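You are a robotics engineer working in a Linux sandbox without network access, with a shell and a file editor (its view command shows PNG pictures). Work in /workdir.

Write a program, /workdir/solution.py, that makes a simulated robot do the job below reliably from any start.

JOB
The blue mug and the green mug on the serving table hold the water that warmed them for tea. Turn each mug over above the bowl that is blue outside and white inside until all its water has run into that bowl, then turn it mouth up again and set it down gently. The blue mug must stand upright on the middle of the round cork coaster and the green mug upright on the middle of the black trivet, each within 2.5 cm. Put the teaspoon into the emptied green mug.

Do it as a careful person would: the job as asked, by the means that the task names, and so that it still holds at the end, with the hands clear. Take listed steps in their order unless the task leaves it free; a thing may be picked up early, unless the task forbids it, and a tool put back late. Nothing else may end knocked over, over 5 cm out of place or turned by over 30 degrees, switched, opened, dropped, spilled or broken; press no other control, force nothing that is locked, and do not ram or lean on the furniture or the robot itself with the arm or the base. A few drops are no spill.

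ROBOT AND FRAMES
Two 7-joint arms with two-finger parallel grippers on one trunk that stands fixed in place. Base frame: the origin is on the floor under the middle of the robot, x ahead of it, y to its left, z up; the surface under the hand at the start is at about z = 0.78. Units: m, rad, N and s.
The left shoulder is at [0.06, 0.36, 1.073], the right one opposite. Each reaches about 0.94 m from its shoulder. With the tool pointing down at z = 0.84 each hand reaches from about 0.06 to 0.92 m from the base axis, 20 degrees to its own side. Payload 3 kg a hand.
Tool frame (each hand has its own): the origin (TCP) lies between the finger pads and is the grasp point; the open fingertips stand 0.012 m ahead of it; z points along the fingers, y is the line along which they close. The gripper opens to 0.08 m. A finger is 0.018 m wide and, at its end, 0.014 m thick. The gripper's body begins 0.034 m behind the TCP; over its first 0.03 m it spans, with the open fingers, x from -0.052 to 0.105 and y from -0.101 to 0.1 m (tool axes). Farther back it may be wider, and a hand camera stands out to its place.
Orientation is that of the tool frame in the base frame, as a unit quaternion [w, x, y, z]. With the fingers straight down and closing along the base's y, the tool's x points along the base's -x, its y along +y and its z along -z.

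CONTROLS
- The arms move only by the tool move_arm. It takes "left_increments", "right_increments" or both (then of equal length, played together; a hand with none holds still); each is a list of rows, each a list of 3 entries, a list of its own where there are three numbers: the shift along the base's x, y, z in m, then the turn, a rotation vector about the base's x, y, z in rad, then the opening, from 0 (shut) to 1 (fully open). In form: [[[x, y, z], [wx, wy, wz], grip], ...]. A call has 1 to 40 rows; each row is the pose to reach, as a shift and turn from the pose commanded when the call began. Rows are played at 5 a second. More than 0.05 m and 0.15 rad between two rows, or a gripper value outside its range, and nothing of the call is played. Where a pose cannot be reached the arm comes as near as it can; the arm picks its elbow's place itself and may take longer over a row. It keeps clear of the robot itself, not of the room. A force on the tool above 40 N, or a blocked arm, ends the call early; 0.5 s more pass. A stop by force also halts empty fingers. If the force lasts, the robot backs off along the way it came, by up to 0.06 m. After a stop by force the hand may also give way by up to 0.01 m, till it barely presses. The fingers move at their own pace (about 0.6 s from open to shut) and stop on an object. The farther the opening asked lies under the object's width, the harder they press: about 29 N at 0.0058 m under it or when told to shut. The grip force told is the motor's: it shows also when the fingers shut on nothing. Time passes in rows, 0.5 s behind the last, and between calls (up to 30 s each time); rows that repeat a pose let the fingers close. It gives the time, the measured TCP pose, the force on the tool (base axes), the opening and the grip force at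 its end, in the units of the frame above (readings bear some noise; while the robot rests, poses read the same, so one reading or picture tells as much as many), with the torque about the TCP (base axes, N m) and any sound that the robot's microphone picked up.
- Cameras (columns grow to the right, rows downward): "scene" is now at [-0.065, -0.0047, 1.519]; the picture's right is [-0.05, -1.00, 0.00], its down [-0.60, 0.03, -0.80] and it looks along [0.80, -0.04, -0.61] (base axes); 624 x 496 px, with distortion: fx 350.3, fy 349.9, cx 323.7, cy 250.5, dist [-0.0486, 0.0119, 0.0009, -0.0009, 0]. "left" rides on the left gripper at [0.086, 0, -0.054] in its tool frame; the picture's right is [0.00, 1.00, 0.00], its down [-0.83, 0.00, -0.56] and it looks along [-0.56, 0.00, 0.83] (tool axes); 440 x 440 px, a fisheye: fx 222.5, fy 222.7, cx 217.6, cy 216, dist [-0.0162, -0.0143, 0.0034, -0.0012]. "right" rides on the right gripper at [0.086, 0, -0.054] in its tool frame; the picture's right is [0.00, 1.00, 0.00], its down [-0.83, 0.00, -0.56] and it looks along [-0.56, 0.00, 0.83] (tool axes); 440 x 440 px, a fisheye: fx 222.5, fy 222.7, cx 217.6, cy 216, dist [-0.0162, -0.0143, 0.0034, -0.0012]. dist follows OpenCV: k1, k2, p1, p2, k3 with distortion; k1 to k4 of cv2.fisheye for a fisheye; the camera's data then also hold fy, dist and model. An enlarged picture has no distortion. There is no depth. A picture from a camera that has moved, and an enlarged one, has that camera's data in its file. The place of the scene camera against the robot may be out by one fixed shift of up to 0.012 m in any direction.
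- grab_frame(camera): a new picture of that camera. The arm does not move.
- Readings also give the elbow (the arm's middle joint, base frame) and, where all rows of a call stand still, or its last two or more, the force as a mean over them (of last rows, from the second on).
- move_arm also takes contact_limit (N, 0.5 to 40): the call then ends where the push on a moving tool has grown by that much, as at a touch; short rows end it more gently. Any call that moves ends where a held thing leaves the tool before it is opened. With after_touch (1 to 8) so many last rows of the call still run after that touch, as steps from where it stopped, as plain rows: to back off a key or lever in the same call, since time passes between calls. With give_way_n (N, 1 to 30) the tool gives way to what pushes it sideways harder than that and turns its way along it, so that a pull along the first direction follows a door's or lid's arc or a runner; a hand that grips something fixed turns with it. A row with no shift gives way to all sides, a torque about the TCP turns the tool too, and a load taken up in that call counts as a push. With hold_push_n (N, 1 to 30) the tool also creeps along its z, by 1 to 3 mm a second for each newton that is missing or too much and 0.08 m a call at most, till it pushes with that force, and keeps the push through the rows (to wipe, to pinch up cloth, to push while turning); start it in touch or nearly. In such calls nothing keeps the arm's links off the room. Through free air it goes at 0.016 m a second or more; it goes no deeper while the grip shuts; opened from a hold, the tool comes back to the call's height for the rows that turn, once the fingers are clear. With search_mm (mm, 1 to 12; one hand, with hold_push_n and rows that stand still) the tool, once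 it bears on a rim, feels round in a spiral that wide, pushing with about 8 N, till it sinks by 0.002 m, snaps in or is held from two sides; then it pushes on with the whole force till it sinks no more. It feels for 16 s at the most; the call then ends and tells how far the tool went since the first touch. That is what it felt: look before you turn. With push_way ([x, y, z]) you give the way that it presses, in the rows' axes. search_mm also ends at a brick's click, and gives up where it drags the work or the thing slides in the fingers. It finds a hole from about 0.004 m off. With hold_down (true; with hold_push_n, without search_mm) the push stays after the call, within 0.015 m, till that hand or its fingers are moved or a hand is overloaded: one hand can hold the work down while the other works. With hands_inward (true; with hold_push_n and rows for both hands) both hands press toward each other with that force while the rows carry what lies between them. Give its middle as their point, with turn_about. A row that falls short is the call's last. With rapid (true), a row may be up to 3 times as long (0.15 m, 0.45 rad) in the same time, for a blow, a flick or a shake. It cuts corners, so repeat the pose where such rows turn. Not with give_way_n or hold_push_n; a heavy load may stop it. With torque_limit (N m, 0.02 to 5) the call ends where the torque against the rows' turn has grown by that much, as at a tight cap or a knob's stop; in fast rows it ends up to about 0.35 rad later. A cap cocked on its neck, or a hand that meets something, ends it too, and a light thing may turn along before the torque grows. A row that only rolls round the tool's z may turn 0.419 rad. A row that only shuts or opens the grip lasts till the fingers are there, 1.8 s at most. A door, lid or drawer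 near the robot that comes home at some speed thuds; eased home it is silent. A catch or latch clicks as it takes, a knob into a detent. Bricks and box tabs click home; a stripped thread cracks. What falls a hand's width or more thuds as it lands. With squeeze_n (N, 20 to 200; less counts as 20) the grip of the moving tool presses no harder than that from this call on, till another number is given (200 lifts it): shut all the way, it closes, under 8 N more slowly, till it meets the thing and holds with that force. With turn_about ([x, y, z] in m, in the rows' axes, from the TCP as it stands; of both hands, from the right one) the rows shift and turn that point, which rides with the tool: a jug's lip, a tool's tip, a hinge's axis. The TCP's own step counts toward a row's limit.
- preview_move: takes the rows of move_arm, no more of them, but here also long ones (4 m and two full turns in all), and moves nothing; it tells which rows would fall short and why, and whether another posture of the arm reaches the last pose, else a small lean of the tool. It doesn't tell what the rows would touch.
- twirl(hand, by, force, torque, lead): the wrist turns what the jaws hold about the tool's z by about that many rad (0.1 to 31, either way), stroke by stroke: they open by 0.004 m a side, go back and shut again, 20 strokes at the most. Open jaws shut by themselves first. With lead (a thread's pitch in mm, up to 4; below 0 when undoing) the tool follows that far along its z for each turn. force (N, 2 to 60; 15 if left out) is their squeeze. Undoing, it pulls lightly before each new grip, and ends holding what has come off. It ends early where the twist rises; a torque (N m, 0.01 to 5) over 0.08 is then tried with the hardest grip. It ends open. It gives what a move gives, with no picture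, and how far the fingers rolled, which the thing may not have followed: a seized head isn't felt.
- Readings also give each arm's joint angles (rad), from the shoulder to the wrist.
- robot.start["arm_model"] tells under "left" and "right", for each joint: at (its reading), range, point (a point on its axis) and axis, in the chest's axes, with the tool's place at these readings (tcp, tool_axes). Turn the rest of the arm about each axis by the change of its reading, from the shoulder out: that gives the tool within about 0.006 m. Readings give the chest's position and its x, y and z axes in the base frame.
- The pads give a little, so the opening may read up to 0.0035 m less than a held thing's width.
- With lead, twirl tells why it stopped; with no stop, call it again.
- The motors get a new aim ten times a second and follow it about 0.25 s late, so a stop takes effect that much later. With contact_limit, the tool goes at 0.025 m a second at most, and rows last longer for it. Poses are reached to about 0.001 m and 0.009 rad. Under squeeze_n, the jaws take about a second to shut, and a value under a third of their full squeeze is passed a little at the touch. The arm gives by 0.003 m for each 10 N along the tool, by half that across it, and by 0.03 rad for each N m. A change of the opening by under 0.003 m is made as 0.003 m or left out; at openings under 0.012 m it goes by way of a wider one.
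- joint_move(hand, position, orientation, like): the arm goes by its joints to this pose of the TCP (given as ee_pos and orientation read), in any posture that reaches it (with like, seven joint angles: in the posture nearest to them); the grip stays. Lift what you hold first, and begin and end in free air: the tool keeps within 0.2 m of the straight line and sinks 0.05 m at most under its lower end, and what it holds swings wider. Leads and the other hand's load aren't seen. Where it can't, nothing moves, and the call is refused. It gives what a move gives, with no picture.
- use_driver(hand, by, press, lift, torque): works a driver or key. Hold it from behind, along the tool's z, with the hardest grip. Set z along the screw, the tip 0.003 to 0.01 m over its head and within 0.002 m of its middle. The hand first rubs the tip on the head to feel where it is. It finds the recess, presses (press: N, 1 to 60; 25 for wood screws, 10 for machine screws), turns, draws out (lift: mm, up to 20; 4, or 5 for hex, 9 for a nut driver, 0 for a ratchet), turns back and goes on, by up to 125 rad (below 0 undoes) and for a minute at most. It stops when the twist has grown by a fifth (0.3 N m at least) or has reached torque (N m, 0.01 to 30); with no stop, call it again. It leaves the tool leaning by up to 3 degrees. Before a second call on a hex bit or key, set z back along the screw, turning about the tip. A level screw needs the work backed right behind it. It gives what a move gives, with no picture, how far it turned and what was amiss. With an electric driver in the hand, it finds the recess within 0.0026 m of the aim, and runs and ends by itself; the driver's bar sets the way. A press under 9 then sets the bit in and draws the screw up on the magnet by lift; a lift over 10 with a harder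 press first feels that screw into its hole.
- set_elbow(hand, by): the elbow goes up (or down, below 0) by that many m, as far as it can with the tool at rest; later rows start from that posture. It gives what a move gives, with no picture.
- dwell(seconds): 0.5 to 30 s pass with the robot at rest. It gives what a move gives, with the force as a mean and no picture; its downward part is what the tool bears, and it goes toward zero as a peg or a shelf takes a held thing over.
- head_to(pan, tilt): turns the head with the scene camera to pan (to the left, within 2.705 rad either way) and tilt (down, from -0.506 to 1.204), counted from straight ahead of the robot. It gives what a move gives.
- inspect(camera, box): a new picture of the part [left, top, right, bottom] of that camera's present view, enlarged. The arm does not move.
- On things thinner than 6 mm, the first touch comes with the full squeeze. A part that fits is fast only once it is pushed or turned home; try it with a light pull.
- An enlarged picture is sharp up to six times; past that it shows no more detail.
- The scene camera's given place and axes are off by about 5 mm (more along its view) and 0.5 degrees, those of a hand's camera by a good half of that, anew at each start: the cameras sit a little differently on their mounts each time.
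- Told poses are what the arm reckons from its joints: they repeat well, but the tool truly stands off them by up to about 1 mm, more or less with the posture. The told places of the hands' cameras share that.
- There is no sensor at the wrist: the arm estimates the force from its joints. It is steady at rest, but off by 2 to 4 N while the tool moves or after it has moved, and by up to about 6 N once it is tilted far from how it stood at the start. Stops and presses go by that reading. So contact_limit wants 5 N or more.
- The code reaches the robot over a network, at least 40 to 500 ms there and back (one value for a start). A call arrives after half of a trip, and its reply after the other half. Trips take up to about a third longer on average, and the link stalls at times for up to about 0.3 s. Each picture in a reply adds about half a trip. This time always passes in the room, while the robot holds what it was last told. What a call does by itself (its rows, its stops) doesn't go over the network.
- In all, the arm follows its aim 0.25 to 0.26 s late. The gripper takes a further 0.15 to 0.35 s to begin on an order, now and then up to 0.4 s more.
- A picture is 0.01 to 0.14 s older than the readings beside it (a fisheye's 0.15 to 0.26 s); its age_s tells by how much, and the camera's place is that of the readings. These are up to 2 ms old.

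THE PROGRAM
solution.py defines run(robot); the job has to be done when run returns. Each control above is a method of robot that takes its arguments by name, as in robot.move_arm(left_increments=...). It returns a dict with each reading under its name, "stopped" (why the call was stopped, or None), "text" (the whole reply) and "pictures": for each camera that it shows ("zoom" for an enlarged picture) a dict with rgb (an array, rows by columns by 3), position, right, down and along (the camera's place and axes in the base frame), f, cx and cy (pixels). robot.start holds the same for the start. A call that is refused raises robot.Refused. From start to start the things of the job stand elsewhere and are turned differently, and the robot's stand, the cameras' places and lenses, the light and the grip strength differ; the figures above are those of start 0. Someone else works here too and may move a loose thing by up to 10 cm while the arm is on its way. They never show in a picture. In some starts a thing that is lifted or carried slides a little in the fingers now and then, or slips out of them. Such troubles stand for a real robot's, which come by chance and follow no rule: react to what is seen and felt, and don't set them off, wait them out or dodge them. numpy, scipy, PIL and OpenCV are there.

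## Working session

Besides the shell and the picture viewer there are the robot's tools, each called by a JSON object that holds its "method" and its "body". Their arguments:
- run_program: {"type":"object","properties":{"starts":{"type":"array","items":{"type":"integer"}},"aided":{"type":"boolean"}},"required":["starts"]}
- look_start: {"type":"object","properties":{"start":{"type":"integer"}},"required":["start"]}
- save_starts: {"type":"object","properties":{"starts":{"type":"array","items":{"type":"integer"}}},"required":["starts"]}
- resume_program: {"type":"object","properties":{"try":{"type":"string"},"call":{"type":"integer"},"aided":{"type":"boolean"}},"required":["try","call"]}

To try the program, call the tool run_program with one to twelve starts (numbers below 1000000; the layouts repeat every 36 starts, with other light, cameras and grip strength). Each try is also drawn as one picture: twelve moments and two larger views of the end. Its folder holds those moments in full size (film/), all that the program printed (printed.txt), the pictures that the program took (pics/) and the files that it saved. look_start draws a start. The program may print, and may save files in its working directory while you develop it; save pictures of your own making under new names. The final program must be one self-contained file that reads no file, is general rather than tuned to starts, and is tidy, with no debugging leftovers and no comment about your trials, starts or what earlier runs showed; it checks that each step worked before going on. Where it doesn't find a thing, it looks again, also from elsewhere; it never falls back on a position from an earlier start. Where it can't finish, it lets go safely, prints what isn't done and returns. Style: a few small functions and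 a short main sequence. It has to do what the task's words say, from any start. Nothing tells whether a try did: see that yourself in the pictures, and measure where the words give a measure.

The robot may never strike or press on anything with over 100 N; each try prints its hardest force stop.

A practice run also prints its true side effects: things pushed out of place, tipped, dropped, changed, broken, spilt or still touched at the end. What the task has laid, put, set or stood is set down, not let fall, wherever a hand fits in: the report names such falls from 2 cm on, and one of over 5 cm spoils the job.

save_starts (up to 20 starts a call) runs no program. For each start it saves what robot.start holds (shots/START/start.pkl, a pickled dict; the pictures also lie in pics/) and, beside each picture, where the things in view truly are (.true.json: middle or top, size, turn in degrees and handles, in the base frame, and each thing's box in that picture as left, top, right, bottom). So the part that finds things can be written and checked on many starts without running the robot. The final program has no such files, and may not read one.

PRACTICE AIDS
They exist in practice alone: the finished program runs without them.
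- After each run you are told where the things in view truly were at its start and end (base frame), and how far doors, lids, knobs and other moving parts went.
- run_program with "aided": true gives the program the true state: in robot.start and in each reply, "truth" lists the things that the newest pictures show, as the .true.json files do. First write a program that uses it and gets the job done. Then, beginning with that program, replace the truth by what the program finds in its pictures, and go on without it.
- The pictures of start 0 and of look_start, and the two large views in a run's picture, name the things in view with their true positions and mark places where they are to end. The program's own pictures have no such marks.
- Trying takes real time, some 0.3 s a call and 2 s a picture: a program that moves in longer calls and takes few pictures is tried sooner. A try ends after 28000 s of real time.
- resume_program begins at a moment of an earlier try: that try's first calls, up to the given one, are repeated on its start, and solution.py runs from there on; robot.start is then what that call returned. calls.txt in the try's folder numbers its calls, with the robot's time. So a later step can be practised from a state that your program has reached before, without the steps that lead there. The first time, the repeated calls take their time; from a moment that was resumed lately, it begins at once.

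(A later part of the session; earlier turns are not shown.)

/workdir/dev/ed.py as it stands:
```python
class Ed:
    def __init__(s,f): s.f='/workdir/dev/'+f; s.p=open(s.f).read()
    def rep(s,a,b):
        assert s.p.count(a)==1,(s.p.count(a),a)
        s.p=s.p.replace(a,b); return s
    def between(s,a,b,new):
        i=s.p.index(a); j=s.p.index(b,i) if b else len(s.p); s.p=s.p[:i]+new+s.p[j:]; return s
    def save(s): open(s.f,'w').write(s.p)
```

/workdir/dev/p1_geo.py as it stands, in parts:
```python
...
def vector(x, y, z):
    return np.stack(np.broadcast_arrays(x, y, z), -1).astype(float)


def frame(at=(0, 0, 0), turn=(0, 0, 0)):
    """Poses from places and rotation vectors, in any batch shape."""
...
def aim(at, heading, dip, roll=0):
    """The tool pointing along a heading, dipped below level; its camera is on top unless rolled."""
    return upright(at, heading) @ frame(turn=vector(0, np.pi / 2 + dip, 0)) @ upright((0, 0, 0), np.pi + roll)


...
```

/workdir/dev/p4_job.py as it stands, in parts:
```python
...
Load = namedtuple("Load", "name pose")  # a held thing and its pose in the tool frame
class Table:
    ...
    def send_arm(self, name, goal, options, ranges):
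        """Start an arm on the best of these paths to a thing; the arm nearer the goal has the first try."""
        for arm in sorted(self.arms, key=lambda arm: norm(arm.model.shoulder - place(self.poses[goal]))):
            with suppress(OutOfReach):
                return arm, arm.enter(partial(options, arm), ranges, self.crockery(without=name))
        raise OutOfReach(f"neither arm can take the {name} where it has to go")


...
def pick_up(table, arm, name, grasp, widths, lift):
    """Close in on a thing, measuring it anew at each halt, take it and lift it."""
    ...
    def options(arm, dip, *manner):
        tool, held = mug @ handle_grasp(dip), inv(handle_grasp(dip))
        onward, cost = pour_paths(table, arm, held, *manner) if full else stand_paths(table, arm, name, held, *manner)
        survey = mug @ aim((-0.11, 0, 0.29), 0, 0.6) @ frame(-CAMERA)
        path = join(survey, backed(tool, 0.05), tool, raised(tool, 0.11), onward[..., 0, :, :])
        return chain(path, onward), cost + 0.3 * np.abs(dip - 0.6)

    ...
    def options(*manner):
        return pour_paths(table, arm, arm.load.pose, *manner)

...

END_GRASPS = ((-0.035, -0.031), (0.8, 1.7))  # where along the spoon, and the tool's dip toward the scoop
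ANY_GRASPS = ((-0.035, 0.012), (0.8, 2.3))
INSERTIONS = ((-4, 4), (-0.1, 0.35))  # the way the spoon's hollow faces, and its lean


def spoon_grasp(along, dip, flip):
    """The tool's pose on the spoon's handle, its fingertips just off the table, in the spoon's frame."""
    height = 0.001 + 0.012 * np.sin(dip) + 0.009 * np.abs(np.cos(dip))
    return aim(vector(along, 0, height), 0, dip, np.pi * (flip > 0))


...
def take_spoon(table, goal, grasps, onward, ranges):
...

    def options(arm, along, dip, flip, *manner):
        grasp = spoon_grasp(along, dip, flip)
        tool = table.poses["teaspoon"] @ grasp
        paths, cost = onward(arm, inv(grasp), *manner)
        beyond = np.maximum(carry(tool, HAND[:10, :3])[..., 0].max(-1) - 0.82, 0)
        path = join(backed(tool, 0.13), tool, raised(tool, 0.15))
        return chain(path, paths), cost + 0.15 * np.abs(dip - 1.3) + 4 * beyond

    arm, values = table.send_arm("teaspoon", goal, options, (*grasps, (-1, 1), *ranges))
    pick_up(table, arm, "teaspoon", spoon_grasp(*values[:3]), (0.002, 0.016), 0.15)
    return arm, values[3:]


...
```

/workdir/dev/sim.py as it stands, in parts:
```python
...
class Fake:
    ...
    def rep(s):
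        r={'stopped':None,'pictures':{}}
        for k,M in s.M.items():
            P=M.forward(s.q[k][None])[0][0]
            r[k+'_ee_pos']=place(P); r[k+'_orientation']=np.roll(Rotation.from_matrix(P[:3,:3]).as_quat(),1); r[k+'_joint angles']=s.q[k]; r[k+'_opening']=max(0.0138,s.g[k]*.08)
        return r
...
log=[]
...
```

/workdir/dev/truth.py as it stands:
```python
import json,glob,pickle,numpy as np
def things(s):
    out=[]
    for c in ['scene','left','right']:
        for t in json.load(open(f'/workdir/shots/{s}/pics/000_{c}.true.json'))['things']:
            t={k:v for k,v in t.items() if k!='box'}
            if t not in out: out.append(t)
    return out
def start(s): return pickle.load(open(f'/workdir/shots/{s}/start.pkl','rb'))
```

```bash
cd /workdir/dev && cat sim.py s4.py simall.sh dbg.py sh.py build.sh; nproc; ls ../runs | tail -5
```

```text
"""kinematic-only fake robot for planner tests"""
import sys,time,pickle,types
src=''.join(open('/workdir/dev/'+f).read() for f in ['p1_geo.py','p2_vision.py','p3_arm.py','p4_job.py'])
exec(compile(src,'solution','exec'))
from truth import start
np.set_printoptions(precision=2,suppress=True,linewidth=220)
L=pickle.load(open('/workdir/dev/layouts.pkl','rb'))
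class Fake:
    class Refused(Exception): pass
    def __init__(s,st):
        s.start=st; s.M={k:Model(st,k) for k in('left','right')}; s.q={k:np.array(st[k+'_joint angles']) for k in s.M}; s.g={k:1 for k in s.M}; s.rows=0; s.minm=9
    def rep(s):
        r={'stopped':None,'pictures':{}}
        for k,M in s.M.items():
            P=M.forward(s.q[k][None])[0][0]
            r[k+'_ee_pos']=place(P); r[k+'_orientation']=np.roll(Rotation.from_matrix(P[:3,:3]).as_quat(),1); r[k+'_joint angles']=s.q[k]; r[k+'_opening']=max(0.0138,s.g[k]*.08)
        return r
    def move_arm(s,**kw):
        for k,M in s.M.items():
            if k+'_increments' in kw:
                P=M.forward(s.q[k][None])[0][0]; rows=kw[k+'_increments']; assert len(rows)<=40
                for d,w,g in rows:
                    G=frame(turn=w)@P; G[:3,3]=place(P)+d; s.g[k]=g; s.rows+=1
                    for _ in range(4): s.q[k]=np.clip(M.toward(s.q[k][None],G[None])[0],M.low,M.high)
                    s.minm=min(s.minm,np.minimum(s.q[k]-M.low,M.high-s.q[k]).min())
        return s.rep()
    def joint_move(s,hand,position,orientation,like):
        G=frame(position,Rotation.from_quat(np.roll(orientation,-1)).as_rotvec()); q=np.array(like)[None]+np.random.normal(0,.03,7)
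        for _ in range(20): q=s.M[hand].toward(q,G[None])
        s.q[hand]=q[0]; return s.rep()
    def dwell(s,seconds): return s.rep()
log=[]
_search=search
def search(rate,ranges):
    v=_search(rate,ranges); r,c=rate(v[:,None]); log.append(f'{r[0]:.2f}')
    if len(v)==16: log.append(f'a{np.degrees(v[8]):.0f}')
    if len(v)==14: log.append(f'lay{v[8:]}')
    if len(v)==13: log.append(f'd{np.degrees(v[9]):.0f}{"f" if v[10]>0 else ""} l{v[12]:.2f}')
    return v
Arm.view=lambda s:None
look_past_load=lambda arm:None
Table.look=lambda s,view,name,handle=0:0.0
def _survey(T):
    for a in T.arms: a.park()
    T.unseen=[]
Table.zoom=lambda *a:[0]
share_changed=lambda *a:1
Table.survey=_survey
_move=Arm.move
def _mv(s,path,speed=1.0,touch=None,strict=True):
    if touch and speed==0.07 : path=[raised(path[0],.02)]
    _move(s,path,speed,None,strict); return bool(touch)
Arm.move=_mv
_enter=Arm.enter
def _en(s,*a):
    log.append(s.side[0].upper())
    try: return _enter(s,*a)
    except OutOfReach: log.append('x'); raise
Arm.enter=_en
_init=Table.__init__
def _in(T,R):
    _init(T,R); s=R.layout
    for n in ROUND: T.poses[n]=upright((*s[n],TABLE))
    T.poses['teaspoon']=upright((*s['spoon'][0],TABLE),np.radians(s['spoon'][1]))
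Table.__init__=_in
_print=print
print=lambda *a,**k:log.append('<'+a[0][-30:]+'>')
if __name__=='__main__':
  for s in (map(int,sys.argv[1:]) if len(sys.argv)>1 else range(36)):
    R=Fake(start(s%36)); R.layout=dict(L[s%36]); t0=time.time(); log.clear()
    if s>=36:
        g=np.random.default_rng(s); n=['blue mug','green mug','bowl','coaster','trivet','spoon'][g.integers(6)]
        for _ in range(100):
            a=g.uniform(0,7); d=g.uniform(.05,.1)*np.array([np.cos(a),np.sin(a)])
            at=np.array(R.layout[n][0] if n=='spoon' else R.layout[n])+d
            rad=lambda k: .06 if k=='spoon' else ROUND[k].radius+.01
            if at[0]>.6 and all(norm(at-np.array(v[0] if k=='spoon' else v))>rad(k)+rad(n) for k,v in R.layout.items() if k!=n): break
        R.layout[n]=(at,R.layout[n][1]+g.uniform(-30,30)) if n=='spoon' else at
        log.append(f'{n}{d}')
    run(R)
    _print(s,' '.join(log),f'min {R.minm:.2f} rows {R.rows} {time.time()-t0:.0f}s',flush=True)
import sys; s=int(sys.argv[1]); sys.argv=['x']; __name__='x'
exec(open('sim.py').read())
_print({k:(np.round(v,3).tolist() if k!='spoon' else (np.round(v[0],3).tolist(),v[1])) for k,v in L[s].items()})
R=Fake(start(s)); R.layout=dict(L[s]); T=Table(R); T.survey()
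for n,m in MATS.items(): T.poses[n]=raised(T.poses[m],ROUND[m].height)
cr=T.crockery()
for flip in(-1,1):
  for along in(-.045,-.033,-.01,.012):
    o=[]
    for dip in np.arange(.5,2.6,.2):
        tool=T.poses['teaspoon']@spoon_grasp(along,dip,flip); o.append(round(float(clearance(carry(tool,HAND[:,:3]),HAND[:,3],cr))*1e3))
    _print(flip,along,o)
export OMP_NUM_THREADS=1 OPENBLAS_NUM_THREADS=1; cd /workdir/dev; (python3 sim.py $(seq 0 17) > o1 2>&1 &  python3 sim.py $(seq 18 35) > o2 2>&1; wait); cat o1 o2


# ---- dev only
import pickle as _pk, traceback as _tb, time as _time
np.set_printoptions(precision=3, suppress=True, linewidth=220)
_D = {"truth": [], "n": 0, "log": [], "f": open("dbg.txt", "w")}


def _p(*a):
    print(*a, file=_D["f"], flush=True)


class _Spy:
    def __init__(s, robot):
        s._r, s.start, s.Refused = robot, robot.start, robot.Refused

    def __getattr__(s, name):
        def call(**kw):
            _D["n"] += 1
            try:
                r = getattr(s._r, name)(**kw)
            except s.Refused as e:
                _p("   REFUSED", name, e)
                raise
            if r.get("truth"):
                _D["truth"] = r["truth"]
            side = kw.get("hand") or ("left" if "left_increments" in kw else "right" if "right_increments" in kw else None)
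            if side:
                _p(f"   #{_D['n']} {r['clock']:.0f}s {name[:5]} {side[0]} {len(kw.get(side + '_increments', []))}", np.array(r[side + "_ee_pos"]),
                   np.round(r[side + "_joint angles"], 2), "F", np.array(r[side + "_wrist_force"]), "op", r[side + "_opening"], r[side + "_gripper_force"],
                   "STOP " + str(r["stopped"]) if r["stopped"] else "", [l for l in r["text"].split("\n") if "sound" in l.lower() or "heard" in l.lower()] or "")
            for cam, pic in r.get("pictures", {}).items():
                _D["pic"] = (cam, {k: v for k, v in pic.items()})
            return r
        return call


def _tpose(t):
    y = np.radians(t.get("yaw", 0))
    c = np.array(t["centre"])
    if t["name"] == "mug":
        c = c - 0.018 * np.array([np.cos(y), np.sin(y), 0])
    return c


def _true(name, at):
    ts = [t for t in _D["truth"] if t["name"].split()[-1] == name.split()[-1] and "centre" in t]
    if not ts:
        return ""
    t = min(ts, key=lambda t: norm(_tpose(t)[:2] - at[:2]))
    return f"err {((at - _tpose(t)) * 1e3).round(1)} yaw {t.get('yaw')} tilt {t.get('tilt')} z {t.get('foot_top_z')}"


_find, _search, _run, _look, _past, _survey, _print = Table.match, search, run, Table.look, look_past_load, Table.survey, print


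def _find2(self, view, name, middle, reach):
    score, pose = _find(self, view, name, middle, reach)
    if np.ndim(reach) == 0 or score > 0.3:
        _p(f" #{_D['n']} find {name} {score:.2f}", place(pose), f"h {np.degrees(heading(pose)):.0f}", _true(name, place(pose)))
    return score, pose


def look_past_load(arm):
    before = arm.load
    try:
        return _past(arm)
    finally:
        name, new = arm.load
        thing = arm.pose @ new
        mid = carry(thing, [(0, 0, 0.0475 if name in MATS else 0.007)])[0]
        _p(f" #{_D['n']} held {name}", place(new) * 1e3, f"dip {np.degrees(np.arctan2(-new[2, 2], new[0, 2])):.1f} tilt {np.degrees(tilt(thing)):.0f} h {np.degrees(heading(thing)):.0f}", _true(name, mid))
        _D["log"].append((_D["n"], "held", name, arm.pose, before.pose, new, _D["truth"], _D["pic"]))


def search(rate, ranges):
    v = _search(rate, ranges)
    r, c = rate(v[:, None])
    _p(f" plan room {r[0]:.2f} cost {np.ravel(c)[0]:.2f}", v[7:] if len(v) > 8 else v)
    return v


def _look2(self, view, name, *a, **k):
    off = _look(self, view, name, *a, **k)
    _p(f"  look {name} off {off * 1e3:.1f} heading {np.degrees(heading(self.poses[name])):.1f}")
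    return off


def _survey2(self):
    _survey(self)
    _p("SURVEY unseen", self.unseen, [f"{n} {apart(self.poses[n], self.poses[m]) * 1e3:.0f}" for n, m in MATS.items() if n in self.poses and m in self.poses])


_share = share_changed


def share_changed(*a):
    _p(" changed", _share(*a))
    return _share(*a)


def print(*a, **k):
    if not k:
        _print("PRINT", *a, file=_D["f"])
    _print(*a, **k)


Table.match, Table.look, Table.survey = _find2, _look2, _survey2


def run(robot):
    try:
        _run(_Spy(robot))
    except Exception:
        _tb.print_exc()
    _pk.dump(_D["log"], open("log.pkl", "wb"))
import sys,re
# usage: sh.py run from to  (compact log)
L=open(f'/workdir/runs/{sys.argv[1]}/dbg.txt').read().split('\n'); a,b=int(sys.argv[2]),int(sys.argv[3]); n=0
for l in L:
    m=re.search(r'#(\d+)',l)
    if m: n=int(m.group(1))
    if a<=n<=b:
        if len(sys.argv)<5: l=re.sub(r'\] \[[^\]]*\] F',r'] F',l)
        print(re.sub(r' +',' ',l)[:210])
#!/bin/sh
cd /workdir/dev
cat p1_geo.py p2_vision.py p3_arm.py p4_job.py > ../solution.py
if [ "$1" = dbg ]; then cat dbg.py >> ../solution.py; fi
python3 -m py_compile ../solution.py; rm -rf ../__pycache__
2
018_start3
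018_start40
019_start1
020_start40
021_start17
```

{"method": "look_start", "body": {"start": 5}}

```text
clock: 0.0
left_ee_pos: [0.3451, 0.6683, 1.1462]
left_orientation: [0.0, 0.0, 1.0, 0.0]
left_wrist_force: [0.0, 0.0, 0.0]
left_torque: [0.0, 0.0, 0.0]
left_opening: 0.08
left_gripper_force: 0.0
left_joint angles: [-0.801, -0.436, -0.021, 2.323, -0.009, 1.255, -0.817]
left_elbow: [0.0182, 0.3192, 1.394]
right_ee_pos: [0.5924, -0.2585, 1.152]
right_orientation: [0.0, 0.0, 1.0, 0.0]
right_wrist_force: [0.0, 0.0, 0.0]
right_torque: [0.0, 0.0, 0.0]
right_opening: 0.08
right_gripper_force: 0.1
right_joint angles: [0.094, -0.061, 0.091, 1.93, 0.005, 1.272, 0.185]
right_elbow: [0.1221, -0.347, 1.3932]
chest position: [0.0, -0.0001, 1.0733]
chest axes: [[1.0, -0.0004, 0.0], [0.0004, 1.0, 0.0], [0.0, 0.0, 1.0]]
head pan, tilt: [-0.164, 0.654]
pictures: runs/022_start5/pics/000_scene.png, runs/022_start5/pics/000_right.png, runs/022_start5/pics/000_left.png
```

View /workdir/runs/022_start5/pics/000_scene.png

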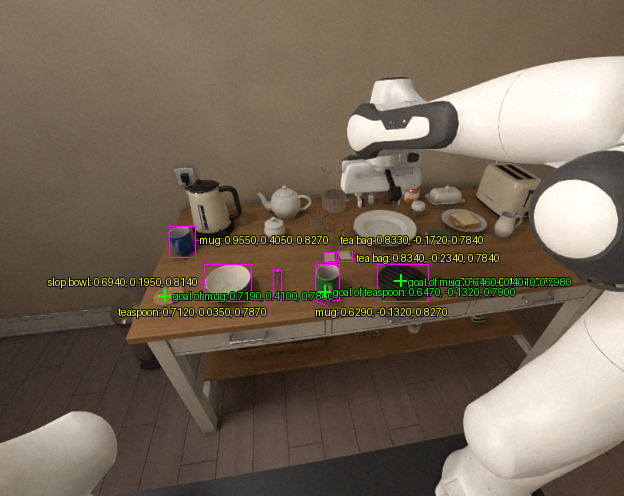

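```bash
cd /workdir/dev && python3 s4.py 5
```

```text
{'blue mug': [0.973, 0.405], 'green mug': [0.647, -0.132], 'bowl': [0.694, 0.195], 'coaster': [0.722, 0.393], 'trivet': [0.646, -0.401], 'spoon': ([0.712, 0.035], 0.0)}
-1 -0.045 [-15, 0, -3, -8, -14, -18, -21, -23, -24, -23, -42]
-1 -0.033 [-15, -5, -10, -14, -19, -22, -23, -24, -23, -21, -42]
-1 -0.01 [-15, -17, -20, -22, -24, -24, -22, -20, -16, -20, -42]
-1 0.012 [-22, -23, -24, -24, -23, -20, -16, -11, -5, -20, -42]
1 -0.045 [-57, -35, -13, -8, -14, -18, -21, -23, -24, -23, -22]
1 -0.033 [-57, -35, -13, -14, -19, -22, -23, -24, -23, -21, -19]
1 -0.01 [-57, -35, -20, -22, -24, -24, -22, -20, -16, -12, -8]
1 0.012 [-57, -35, -24, -24, -23, -20, -16, -11, -5, 1, -4]
```

```bash
cd /workdir/dev && python3 - <<'E'
from ed import Ed
e=Ed('p4_job.py')
e.rep('''END_GRASPS = ((-0.035, -0.031), (0.8, 1.7))  # where along the spoon, and the tool's dip toward the scoop
ANY_GRASPS = ((-0.035, 0.012), (0.8, 2.3))
''','''# The ways of taking it: where along it, the tool's dip toward the scoop, its side, and its skew.
END_GRASPS = ((-0.035, -0.031), (0.8, 1.7), (-1, 1), (-0.35, 0.35))
ANY_GRASPS = ((-0.035, 0.012), (0.8, 2.3), (-1, 1), (-0.6, 0.6))
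''')
e.rep('''def spoon_grasp(along, dip, flip):
    """The tool's pose on the spoon's handle, its fingertips just off the table, in the spoon's frame."""
    height = 0.001 + 0.012 * np.sin(dip) + 0.009 * np.abs(np.cos(dip))
    return aim(vector(along, 0, height), 0, dip, np.pi * (flip > 0))
''','''def spoon_grasp(along, dip, side, skew=0):
    """The tool's pose on the spoon's handle, its fingertips just off the table, in the spoon's frame.

    A skew keeps the hand off a neighbour; the closing fingers turn the spoon into line.
    """
    height = 0.001 + 0.012 * np.sin(dip) + 0.009 * np.abs(np.cos(dip))
    return aim(vector(along, 0, height), skew, dip, np.pi * (side > 0))
''')
e.rep('''    def options(arm, along, dip, flip, *manner):
        grasp = spoon_grasp(along, dip, flip)
        tool = table.poses["teaspoon"] @ grasp
        paths, cost = onward(arm, inv(grasp), *manner)
''','''    def options(arm, along, dip, side, skew, *manner):
        tool = table.poses["teaspoon"] @ spoon_grasp(along, dip, side, skew)
        paths, cost = onward(arm, inv(spoon_grasp(along, dip, side)), *manner)
''')
e.rep('''cost + 0.15 * np.abs(dip - 1.3) + 4 * beyond

    arm, values = table.send_arm("teaspoon", goal, options, (*grasps, (-1, 1), *ranges))
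    pick_up(table, arm, "teaspoon", spoon_grasp(*values[:3]), (0.002, 0.016), 0.15)
    return arm, values[3:]
''','''cost + 0.15 * np.abs(dip - 1.3) + 0.8 * np.abs(skew) + 4 * beyond

    arm, values = table.send_arm("teaspoon", goal, options, grasps + ranges)
    pick_up(table, arm, "teaspoon", spoon_grasp(*values[:4]), (0.002, 0.016), 0.15)
    arm.load = Load("teaspoon", inv(spoon_grasp(*values[:3])))
    return arm, values[4:]
''')
e.save()
e=Ed('sim.py')
e.rep('''if len(v)==14: log.append(f'lay{v[8:]}')''','''if len(v)==15: log.append(f'lay{v[8:]}')''')
e.rep('''if len(v)==13: log.append(f'd{np.degrees(v[9]):.0f}{"f" if v[10]>0 else ""} l{v[12]:.2f}')''','''if len(v)==14: log.append(f'd{np.degrees(v[9]):.0f}{"f" if v[10]>0 else ""} k{v[11]:.2f} l{v[13]:.2f}')''')
e.save()
E
export OMP_NUM_THREADS=1 OPENBLAS_NUM_THREADS=1; (python3 sim.py 5 2 18 > o1 2>&1 & python3 sim.py 21 11 26 > o2 2>&1; wait); cat o1 o2
```

```text
5 L 0.23 a35 0.35 0.30 R 0.26 a33 0.27 0.35 R 0.26 d53 k0.34 l0.25 0.43 <Done.> min 0.23 rows 508 40s
2 L 0.25 a34 0.25 0.35 R 0.34 a43 0.34 0.35 R 0.32 d72 k0.00 l0.34 0.31 <Done.> min 0.25 rows 507 36s
18 L 0.16 a55 0.35 0.35 R 0.24 a30 0.35 0.35 R 0.19 d88 k0.01 l0.35 0.19 <Done.> min 0.33 rows 506 38s
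21 L 0.31 a35 0.36 0.35 R 0.22 a29 0.23 0.35 R x L x L 0.25 lay[ 0.01  1.94 -0.81  0.13 -0.02  0.07  0.98] R 0.30 d70f k0.00 l0.06 0.30 <Done.> min 0.23 rows 602 58s
11 L 0.21 a69 0.35 0.35 R 0.20 a30 0.22 0.30 R 0.24 d53 k0.04 l0.24 0.43 <Done.> min 0.20 rows 536 40s
26 L 0.22 a43 0.24 0.29 R 0.22 a33 0.21 0.23 R 0.33 d62 k-0.00 l0.34 0.35 <Done.> min 0.21 rows 493 37s
```

```bash
cd /workdir && sh dev/build.sh dbg
```

```text
(no output)
```

{"method": "run_program", "body": {"starts": [5,6,7,8,9,10,11,21], "aided": true}}

```text
start 5: the program ran to its end; ended at 860 s after 325 calls; force stops 0; side effects: mug tipped; mug broken; spilled 42 ml or g; mug was dropped, not set down; mug was dropped, not set down; something was spilt; picture: runs/023_start5/film.png
truly, at the start (base frame, m): mug middle [0.955, 0.405, 0.827], turned 180.0 degrees; slop bowl middle [0.694, 0.195, 0.814], turned -113.0 degrees; coaster top [0.719, 0.41, 0.786], turned -166.0 degrees; mug middle [0.629, -0.132, 0.827], turned 180.0 degrees; trivet top [0.646, -0.401, 0.798], turned 39.0 degrees; teaspoon middle [0.712, 0.035, 0.787], turned 0.0 degrees; trivet middle [0.646, -0.401, 0.789], turned 39.0 degrees; tea bag middle [0.834, -0.234, 0.784]; tea bag middle [0.833, -0.172, 0.784]
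truly, at the end (base frame, m): mug middle [0.821, 0.354, 0.811], turned 125.0 degrees; slop bowl middle [0.694, 0.195, 0.814], turned -113.0 degrees; coaster top [0.719, 0.41, 0.786], turned -166.0 degrees; mug middle [-13.054, -7.546, -60.014], turned 1.0 degrees; trivet top [0.646, -0.401, 0.798], turned 39.0 degrees; teaspoon middle [0.712, 0.035, 0.787], turned 0.0 degrees; trivet middle [0.646, -0.401, 0.789], turned 39.0 degrees; coaster middle [0.719, 0.41, 0.783], turned -166.0 degrees; sponge middle [0.875, -0.65, 0.796]
truly, parts that move: kettle lid turns from 0 (shut) to 82 (open) degrees: -0 at the start, -0 to -0 on the way, -0 at the end; kettle switch turns from 0 (shut) to 14 (open) degrees: 0 at the start, 0 to 0 on the way, 0 at the end; left serving table drawer slides from 0 (shut) to 340 (open) mm: 0 at the start, 0 to 0 on the way, 0 at the end; middle serving table drawer slides from 0 (shut) to 340 (open) mm: 0 at the start, 0 to 0 on the way, 0 at the end
Trying to empty the blue mug and stand it on the coaster: the blue mug has slipped out of the fingers.
Trying to empty the blue mug and stand it on the coaster: the blue mug is nowhere to be seen.
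Trying to empty the blue mug and stand it on the coaster: the blue mug is nowhere to be seen.
Trying to empty the blue mug and stand it on the coaster: the blue mug is nowhere to be seen.
Trying to empty the blue mug and stand it on the coaster: the blue mug is nowhere to be seen.
Trying to empty the blue mug and stand it on the coaster: the blue mug is nowhere to be seen.
Trying to empty the green mug and stand it on the trivet: the green mug has slid in the fingers.
Trying to empty the green mug and stand it on the trivet: the green mug has slid in the fingers.
Trying to empty the green mug and stand it on the trivet: the green mug has slid in the fingers.
Trying to empty the green mug and stand it on the trivet: the green mug has slid in the fingers.
Trying to empty the green mug and stand it on the trivet: the green mug has slid in the fingers.
Trying to empty the green mug and stand it on the trivet: the green mug is nowhere to be seen.
Trying to put the teaspoon into the green mug: the green mug is nowhere to be seen.
Trying to put the teaspoon into the green mug: the green mug is nowhere to be seen.
Trying to put the teaspoon into the green mug: the green mug is nowhere to be seen.
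Trying to put the teaspoon into the green mug: the green mug is nowhere to be seen.
Trying to put the teaspoon into the green mug: the green mug is nowhere to be seen.
Trying to put the teaspoon into the green mug: the green mug is nowhere to be seen.
Not done: empty the blue mug and stand it on the coaster; empty the green mug and stand it on the trivet; put the teaspoon into the green mug.

start 6: the program ran to its end; ended at 250 s after 101 calls; force stops 0; side effects: none; picture: runs/023_start6/film.png
truly, at the start (base frame, m): mug middle [0.948, 0.47, 0.827], turned 180.0 degrees; slop bowl middle [0.86, 0.092, 0.814], turned 134.0 degrees; coaster top [0.721, 0.4, 0.786], turned -78.0 degrees; mug middle [0.772, -0.118, 0.827], turned 180.0 degrees; trivet top [0.683, -0.353, 0.798], turned 2.0 degrees; teaspoon middle [0.655, 0.015, 0.787], turned -126.0 degrees; trivet middle [0.683, -0.353, 0.789], turned 2.0 degrees
truly, at the end (base frame, m): mug middle [0.702, 0.392, 0.833], turned -150.0 degrees; slop bowl middle [0.86, 0.092, 0.814], turned 134.0 degrees; mug middle [0.664, -0.349, 0.845], turned 161.0 degrees; trivet top [0.683, -0.353, 0.798], turned 2.0 degrees; teaspoon middle [0.684, -0.372, 0.867], turned 102.0 degrees; coaster middle [0.722, 0.4, 0.783], turned -78.0 degrees; trivet middle [0.683, -0.353, 0.789], turned 2.0 degrees; sponge middle [0.925, -0.65, 0.796]
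truly, parts that move: kettle switch turns from 0 (shut) to 14 (open) degrees: 0 at the start, 0 to 0 on the way, 0 at the end; kettle lid turns from 0 (shut) to 82 (open) degrees: -0 at the start, -0 to -0 on the way, -0 at the end; left serving table drawer slides from 0 (shut) to 340 (open) mm: 0 at the start, 0 to 0 on the way, 0 at the end; middle serving table drawer slides from 0 (shut) to 340 (open) mm: 0 at the start, 0 to 0 on the way, 0 at the end
Done.

start 7: the program ran to its end; ended at 280 s after 118 calls; force stops 0; side effects: none; picture: runs/023_start7/film.png
truly, at the start (base frame, m): mug middle [0.814, 0.342, 0.827], turned 180.0 degrees; slop bowl middle [0.87, -0.065, 0.814], turned -4.0 degrees; coaster top [0.614, 0.24, 0.786], turned 23.0 degrees; mug middle [0.706, -0.112, 0.827], turned 180.0 degrees; trivet top [0.653, -0.329, 0.798], turned 71.0 degrees; teaspoon middle [0.645, 0.032, 0.787], turned 87.0 degrees; trivet middle [0.653, -0.329, 0.789], turned 71.0 degrees; coaster middle [0.614, 0.24, 0.783], turned 23.0 degrees
truly, at the end (base frame, m): mug middle [0.594, 0.243, 0.833], turned 176.0 degrees; slop bowl middle [0.87, -0.065, 0.814], turned -4.0 degrees; coaster top [0.614, 0.24, 0.786], turned 23.0 degrees; mug middle [0.632, -0.321, 0.845], turned 159.0 degrees; teaspoon middle [0.646, -0.299, 0.873], turned -82.0 degrees; trivet middle [0.653, -0.329, 0.789], turned 71.0 degrees; sponge middle [0.875, -0.65, 0.796]
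truly, parts that move: kettle switch turns from 0 (shut) to 14 (open) degrees: 0 at the start, 0 to 0 on the way, 0 at the end; kettle lid turns from 0 (shut) to 82 (open) degrees: -0 at the start, -0 to -0 on the way, -0 at the end; left serving table drawer slides from 0 (shut) to 340 (open) mm: 0 at the start, 0 to 0 on the way, 0 at the end; middle serving table drawer slides from 0 (shut) to 340 (open) mm: 0 at the start, 0 to 0 on the way, 0 at the end
Done.

start 8: the program ran to its end; ended at 335 s after 116 calls; force stops 0; side effects: mug tipped; spilled 51 ml or g; mug was dropped, not set down; something was spilt; mug was let fall 10 cm into its place; picture: runs/023_start8/film.png
truly, at the start (base frame, m): mug middle [0.868, 0.318, 0.827], turned 180.0 degrees; slop bowl middle [0.836, 0.085, 0.814], turned -35.0 degrees; coaster top [0.626, 0.327, 0.786], turned 26.0 degrees; mug middle [0.666, -0.091, 0.827], turned 180.0 degrees; trivet top [0.641, -0.301, 0.798], turned -5.0 degrees; teaspoon middle [0.593, 0.049, 0.787], turned 95.0 degrees; trivet middle [0.641, -0.301, 0.789], turned -5.0 degrees; coaster middle [0.626, 0.327, 0.783], turned 26.0 degrees
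truly, at the end (base frame, m): mug middle [0.838, 0.186, 0.83], turned -97.0 degrees; slop bowl middle [0.836, 0.084, 0.814], turned -36.0 degrees; coaster top [0.626, 0.327, 0.786], turned 26.0 degrees; mug middle [0.622, -0.296, 0.845], turned 167.0 degrees; trivet top [0.641, -0.301, 0.798], turned -5.0 degrees; teaspoon middle [0.641, -0.318, 0.867], turned 99.0 degrees; sponge middle [0.875, -0.6, 0.796]; coaster middle [0.626, 0.327, 0.783], turned 26.0 degrees; trivet middle [0.641, -0.301, 0.789], turned -5.0 degrees
truly, parts that move: kettle switch turns from 0 (shut) to 14 (open) degrees: 0 at the start, 0 to 0 on the way, 0 at the end; kettle lid turns from 0 (shut) to 82 (open) degrees: -0 at the start, -0 to -0 on the way, -0 at the end; left serving table drawer slides from 0 (shut) to 340 (open) mm: 0 at the start, 0 to 0 on the way, 0 at the end; middle serving table drawer slides from 0 (shut) to 340 (open) mm: 0 at the start, 0 to 0 on the way, 0 at the end
Trying to empty the blue mug and stand it on the coaster: the blue mug has slipped out of the fingers.
Trying to empty the blue mug and stand it on the coaster: the blue mug is not where the hand was going.
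Trying to empty the blue mug and stand it on the coaster: neither arm can take the blue mug where it has to go.
Trying to empty the blue mug and stand it on the coaster: neither arm can take the blue mug where it has to go.
Trying to empty the blue mug and stand it on the coaster: neither arm can take the blue mug where it has to go.
Trying to empty the blue mug and stand it on the coaster: neither arm can take the blue mug where it has to go.
Not done: empty the blue mug and stand it on the coaster.

start 9: the program ran to its end; ended at 490 s after 210 calls; force stops 1, the hardest at 40 N; side effects: none; picture: runs/023_start9/film.png
truly, at the start (base frame, m): mug middle [0.94, 0.347, 0.827], turned 180.0 degrees; slop bowl middle [0.855, 0.144, 0.814], turned 174.0 degrees; coaster top [0.674, 0.412, 0.786], turned 94.0 degrees; mug middle [0.744, -0.164, 0.827], turned 180.0 degrees; trivet top [0.693, -0.443, 0.798], turned -36.0 degrees; teaspoon middle [0.645, -0.06, 0.787], turned 85.0 degrees; coaster middle [0.674, 0.412, 0.783], turned 94.0 degrees
truly, at the end (base frame, m): mug middle [0.654, 0.412, 0.833], turned -174.0 degrees; slop bowl middle [0.855, 0.144, 0.814], turned 174.0 degrees; coaster top [0.674, 0.412, 0.786], turned 94.0 degrees; mug middle [0.673, -0.436, 0.845], turned 165.0 degrees; trivet top [0.693, -0.443, 0.798], turned -36.0 degrees; teaspoon middle [0.702, -0.453, 0.866], turned 133.0 degrees; trivet middle [0.693, -0.443, 0.789], turned -36.0 degrees; coaster middle [0.674, 0.412, 0.783], turned 94.0 degrees; sponge middle [0.925, -0.65, 0.796]
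truly, parts that move: kettle switch turns from 0 (shut) to 14 (open) degrees: 0 at the start, 0 to 0 on the way, 0 at the end; kettle lid turns from 0 (shut) to 82 (open) degrees: -0 at the start, -0 to -0 on the way, -0 at the end; left serving table drawer slides from 0 (shut) to 340 (open) mm: 0 at the start, 0 to 0 on the way, 0 at the end; middle serving table drawer slides from 0 (shut) to 340 (open) mm: 0 at the start, 0 to 0 on the way, 0 at the end
Trying to empty the blue mug and stand it on the coaster: the coaster is not where it was.
Trying to empty the blue mug and stand it on the coaster: the coaster is not where it was.
Trying to empty the blue mug and stand it on the coaster: the coaster is nowhere to be seen.
Trying to empty the blue mug and stand it on the coaster: the coaster is nowhere to be seen.
Trying to empty the blue mug and stand it on the coaster: the coaster is nowhere to be seen.
Not done: empty the blue mug and stand it on the coaster.

start 10: the program ran to its end; ended at 340 s after 143 calls; force stops 0; side effects: none; picture: runs/023_start10/film.png
truly, at the start (base frame, m): mug middle [0.686, 0.392, 0.827], turned 180.0 degrees; slop bowl middle [0.847, 0.177, 0.814], turned -113.0 degrees; coaster top [0.63, 0.26, 0.786], turned -180.0 degrees; mug middle [0.628, -0.096, 0.827], turned 180.0 degrees; trivet top [0.67, -0.347, 0.798], turned -2.0 degrees; teaspoon middle [0.596, 0.137, 0.787], turned 38.0 degrees; coaster middle [0.63, 0.26, 0.783], turned -180.0 degrees; trivet middle [0.67, -0.347, 0.789], turned -2.0 degrees
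truly, at the end (base frame, m): mug middle [0.611, 0.262, 0.833], turned 178.0 degrees; slop bowl middle [0.847, 0.177, 0.814], turned -113.0 degrees; coaster top [0.63, 0.26, 0.786], turned -180.0 degrees; mug middle [0.649, -0.34, 0.845], turned 164.0 degrees; teaspoon middle [0.66, -0.327, 0.867], turned -70.0 degrees; trivet middle [0.67, -0.347, 0.789], turned -3.0 degrees; sponge middle [0.875, -0.6, 0.796]
truly, parts that move: left serving table drawer slides from 0 (shut) to 340 (open) mm: 0 at the start, 0 to 0 on the way, 0 at the end; kettle switch turns from 0 (shut) to 14 (open) degrees: 0 at the start, 0 to 0 on the way, 0 at the end; kettle lid turns from 0 (shut) to 82 (open) degrees: -0 at the start, -0 to -0 on the way, -0 at the end; middle serving table drawer slides from 0 (shut) to 340 (open) mm: 0 at the start, 0 to 0 on the way, 0 at the end
Trying to empty the green mug and stand it on the trivet: the arm has no room for that.
Trying to put the teaspoon into the green mug: the teaspoon is not where the hand was going.
Done.

start 11: the program ran to its end; ended at 607 s after 243 calls; force stops 0; side effects: mug tipped; spilled 49 ml or g; mug was dropped, not set down; something was spilt; mug was let fall 6 cm into its place; picture: runs/023_start11/film.png
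truly, at the start (base frame, m): mug middle [0.921, 0.131, 0.827], turned 180.0 degrees; slop bowl middle [0.75, 0.205, 0.814], turned -23.0 degrees; coaster top [0.736, 0.4, 0.786], turned -88.0 degrees; mug middle [0.681, -0.176, 0.827], turned 180.0 degrees; trivet top [0.643, -0.429, 0.798], turned 175.0 degrees; teaspoon middle [0.758, 0.036, 0.787], turned 4.0 degrees
truly, at the end (base frame, m): mug middle [0.845, 0.073, 0.811], turned 128.0 degrees; slop bowl middle [0.75, 0.205, 0.814], turned -23.0 degrees; coaster top [0.736, 0.4, 0.786], turned -88.0 degrees; mug middle [0.623, -0.426, 0.845], turned 172.0 degrees; trivet top [0.643, -0.429, 0.798], turned 175.0 degrees; teaspoon middle [0.74, 0.041, 0.787], turned -129.0 degrees; trivet middle [0.643, -0.429, 0.789], turned 175.0 degrees; coaster middle [0.736, 0.4, 0.783], turned -88.0 degrees; sponge middle [0.875, -0.65, 0.796]
truly, parts that move: left serving table drawer slides from 0 (shut) to 340 (open) mm: 0 at the start, 0 to 0 on the way, 0 at the end; kettle switch turns from 0 (shut) to 14 (open) degrees: 0 at the start, 0 to 0 on the way, 0 at the end; kettle lid turns from 0 (shut) to 82 (open) degrees: -0 at the start, -0 to -0 on the way, -0 at the end; middle serving table drawer slides from 0 (shut) to 340 (open) mm: 0 at the start, 0 to 0 on the way, 0 at the end
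Trying to empty the blue mug and stand it on the coaster: the blue mug has slid in the fingers.
Trying to empty the blue mug and stand it on the coaster: the blue mug is nowhere to be seen.
Trying to empty the blue mug and stand it on the coaster: the blue mug is nowhere to be seen.
Trying to empty the blue mug and stand it on the coaster: the blue mug is nowhere to be seen.
Trying to empty the blue mug and stand it on the coaster: the blue mug is nowhere to be seen.
Trying to empty the blue mug and stand it on the coaster: the blue mug is nowhere to be seen.
Trying to empty the green mug and stand it on the trivet: the green mug has slid in the fingers.
Trying to put the teaspoon into the green mug: neither arm can take the teaspoon where it has to go.
Trying to put the teaspoon into the green mug: neither arm can take the teaspoon where it has to go.
Trying to put the teaspoon into the green mug: neither arm can take the teaspoon where it has to go.
Trying to put the teaspoon into the green mug: neither arm can take the teaspoon where it has to go.
Trying to put the teaspoon into the green mug: neither arm can take the teaspoon where it has to go.
Trying to put the teaspoon into the green mug: neither arm can take the teaspoon where it has to go.
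Not done: empty the blue mug and stand it on the coaster; put the teaspoon into the green mug.

start 21: the program ran to its end; ended at 670 s after 267 calls; force stops 0; side effects: none; picture: runs/023_start21/film.png
truly, at the start (base frame, m): mug middle [0.858, 0.319, 0.827], turned 180.0 degrees; slop bowl middle [0.916, 0.084, 0.814], turned 173.0 degrees; coaster top [0.678, 0.356, 0.786], turned 135.0 degrees; mug middle [0.734, -0.144, 0.827], turned 180.0 degrees; trivet top [0.692, -0.36, 0.798], turned -11.0 degrees; teaspoon middle [0.777, 0.129, 0.787], turned 98.0 degrees; coaster middle [0.678, 0.356, 0.783], turned 135.0 degrees; trivet middle [0.692, -0.36, 0.789], turned -11.0 degrees
truly, at the end (base frame, m): mug middle [0.659, 0.351, 0.833], turned -160.0 degrees; slop bowl middle [0.916, 0.084, 0.814], turned 173.0 degrees; mug middle [0.671, -0.357, 0.845], turned 164.0 degrees; trivet top [0.692, -0.36, 0.798], turned -11.0 degrees; teaspoon middle [0.681, -0.345, 0.867], turned -59.0 degrees; trivet middle [0.692, -0.36, 0.789], turned -11.0 degrees; coaster middle [0.678, 0.356, 0.783], turned 135.0 degrees; sponge middle [0.925, -0.65, 0.796]
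truly, parts that move: left serving table drawer slides from 0 (shut) to 340 (open) mm: 0 at the start, 0 to 0 on the way, 0 at the end; kettle switch turns from 0 (shut) to 14 (open) degrees: 0 at the start, 0 to 0 on the way, 0 at the end; kettle lid turns from 0 (shut) to 82 (open) degrees: -0 at the start, -0 to -0 on the way, -0 at the end; middle serving table drawer slides from 0 (shut) to 340 (open) mm: 0 at the start, 0 to 0 on the way, 0 at the end
Trying to empty the blue mug and stand it on the coaster: the coaster is nowhere to be seen.
Trying to empty the blue mug and stand it on the coaster: the coaster is nowhere to be seen.
Trying to empty the blue mug and stand it on the coaster: the coaster is nowhere to be seen.
Trying to empty the blue mug and stand it on the coaster: the coaster is nowhere to be seen.
Trying to empty the blue mug and stand it on the coaster: the coaster is nowhere to be seen.
Trying to put the teaspoon into the green mug: neither arm can take the teaspoon where it has to go.
Trying to put the teaspoon into the green mug: neither arm can take the teaspoon where it has to go.
Trying to put the teaspoon into the green mug: neither arm can take the teaspoon where it has to go.
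Trying to put the teaspoon into the green mug: neither arm can take the teaspoon where it has to go.
Not done: empty the blue mug and stand it on the coaster; put the teaspoon into the green mug.
```

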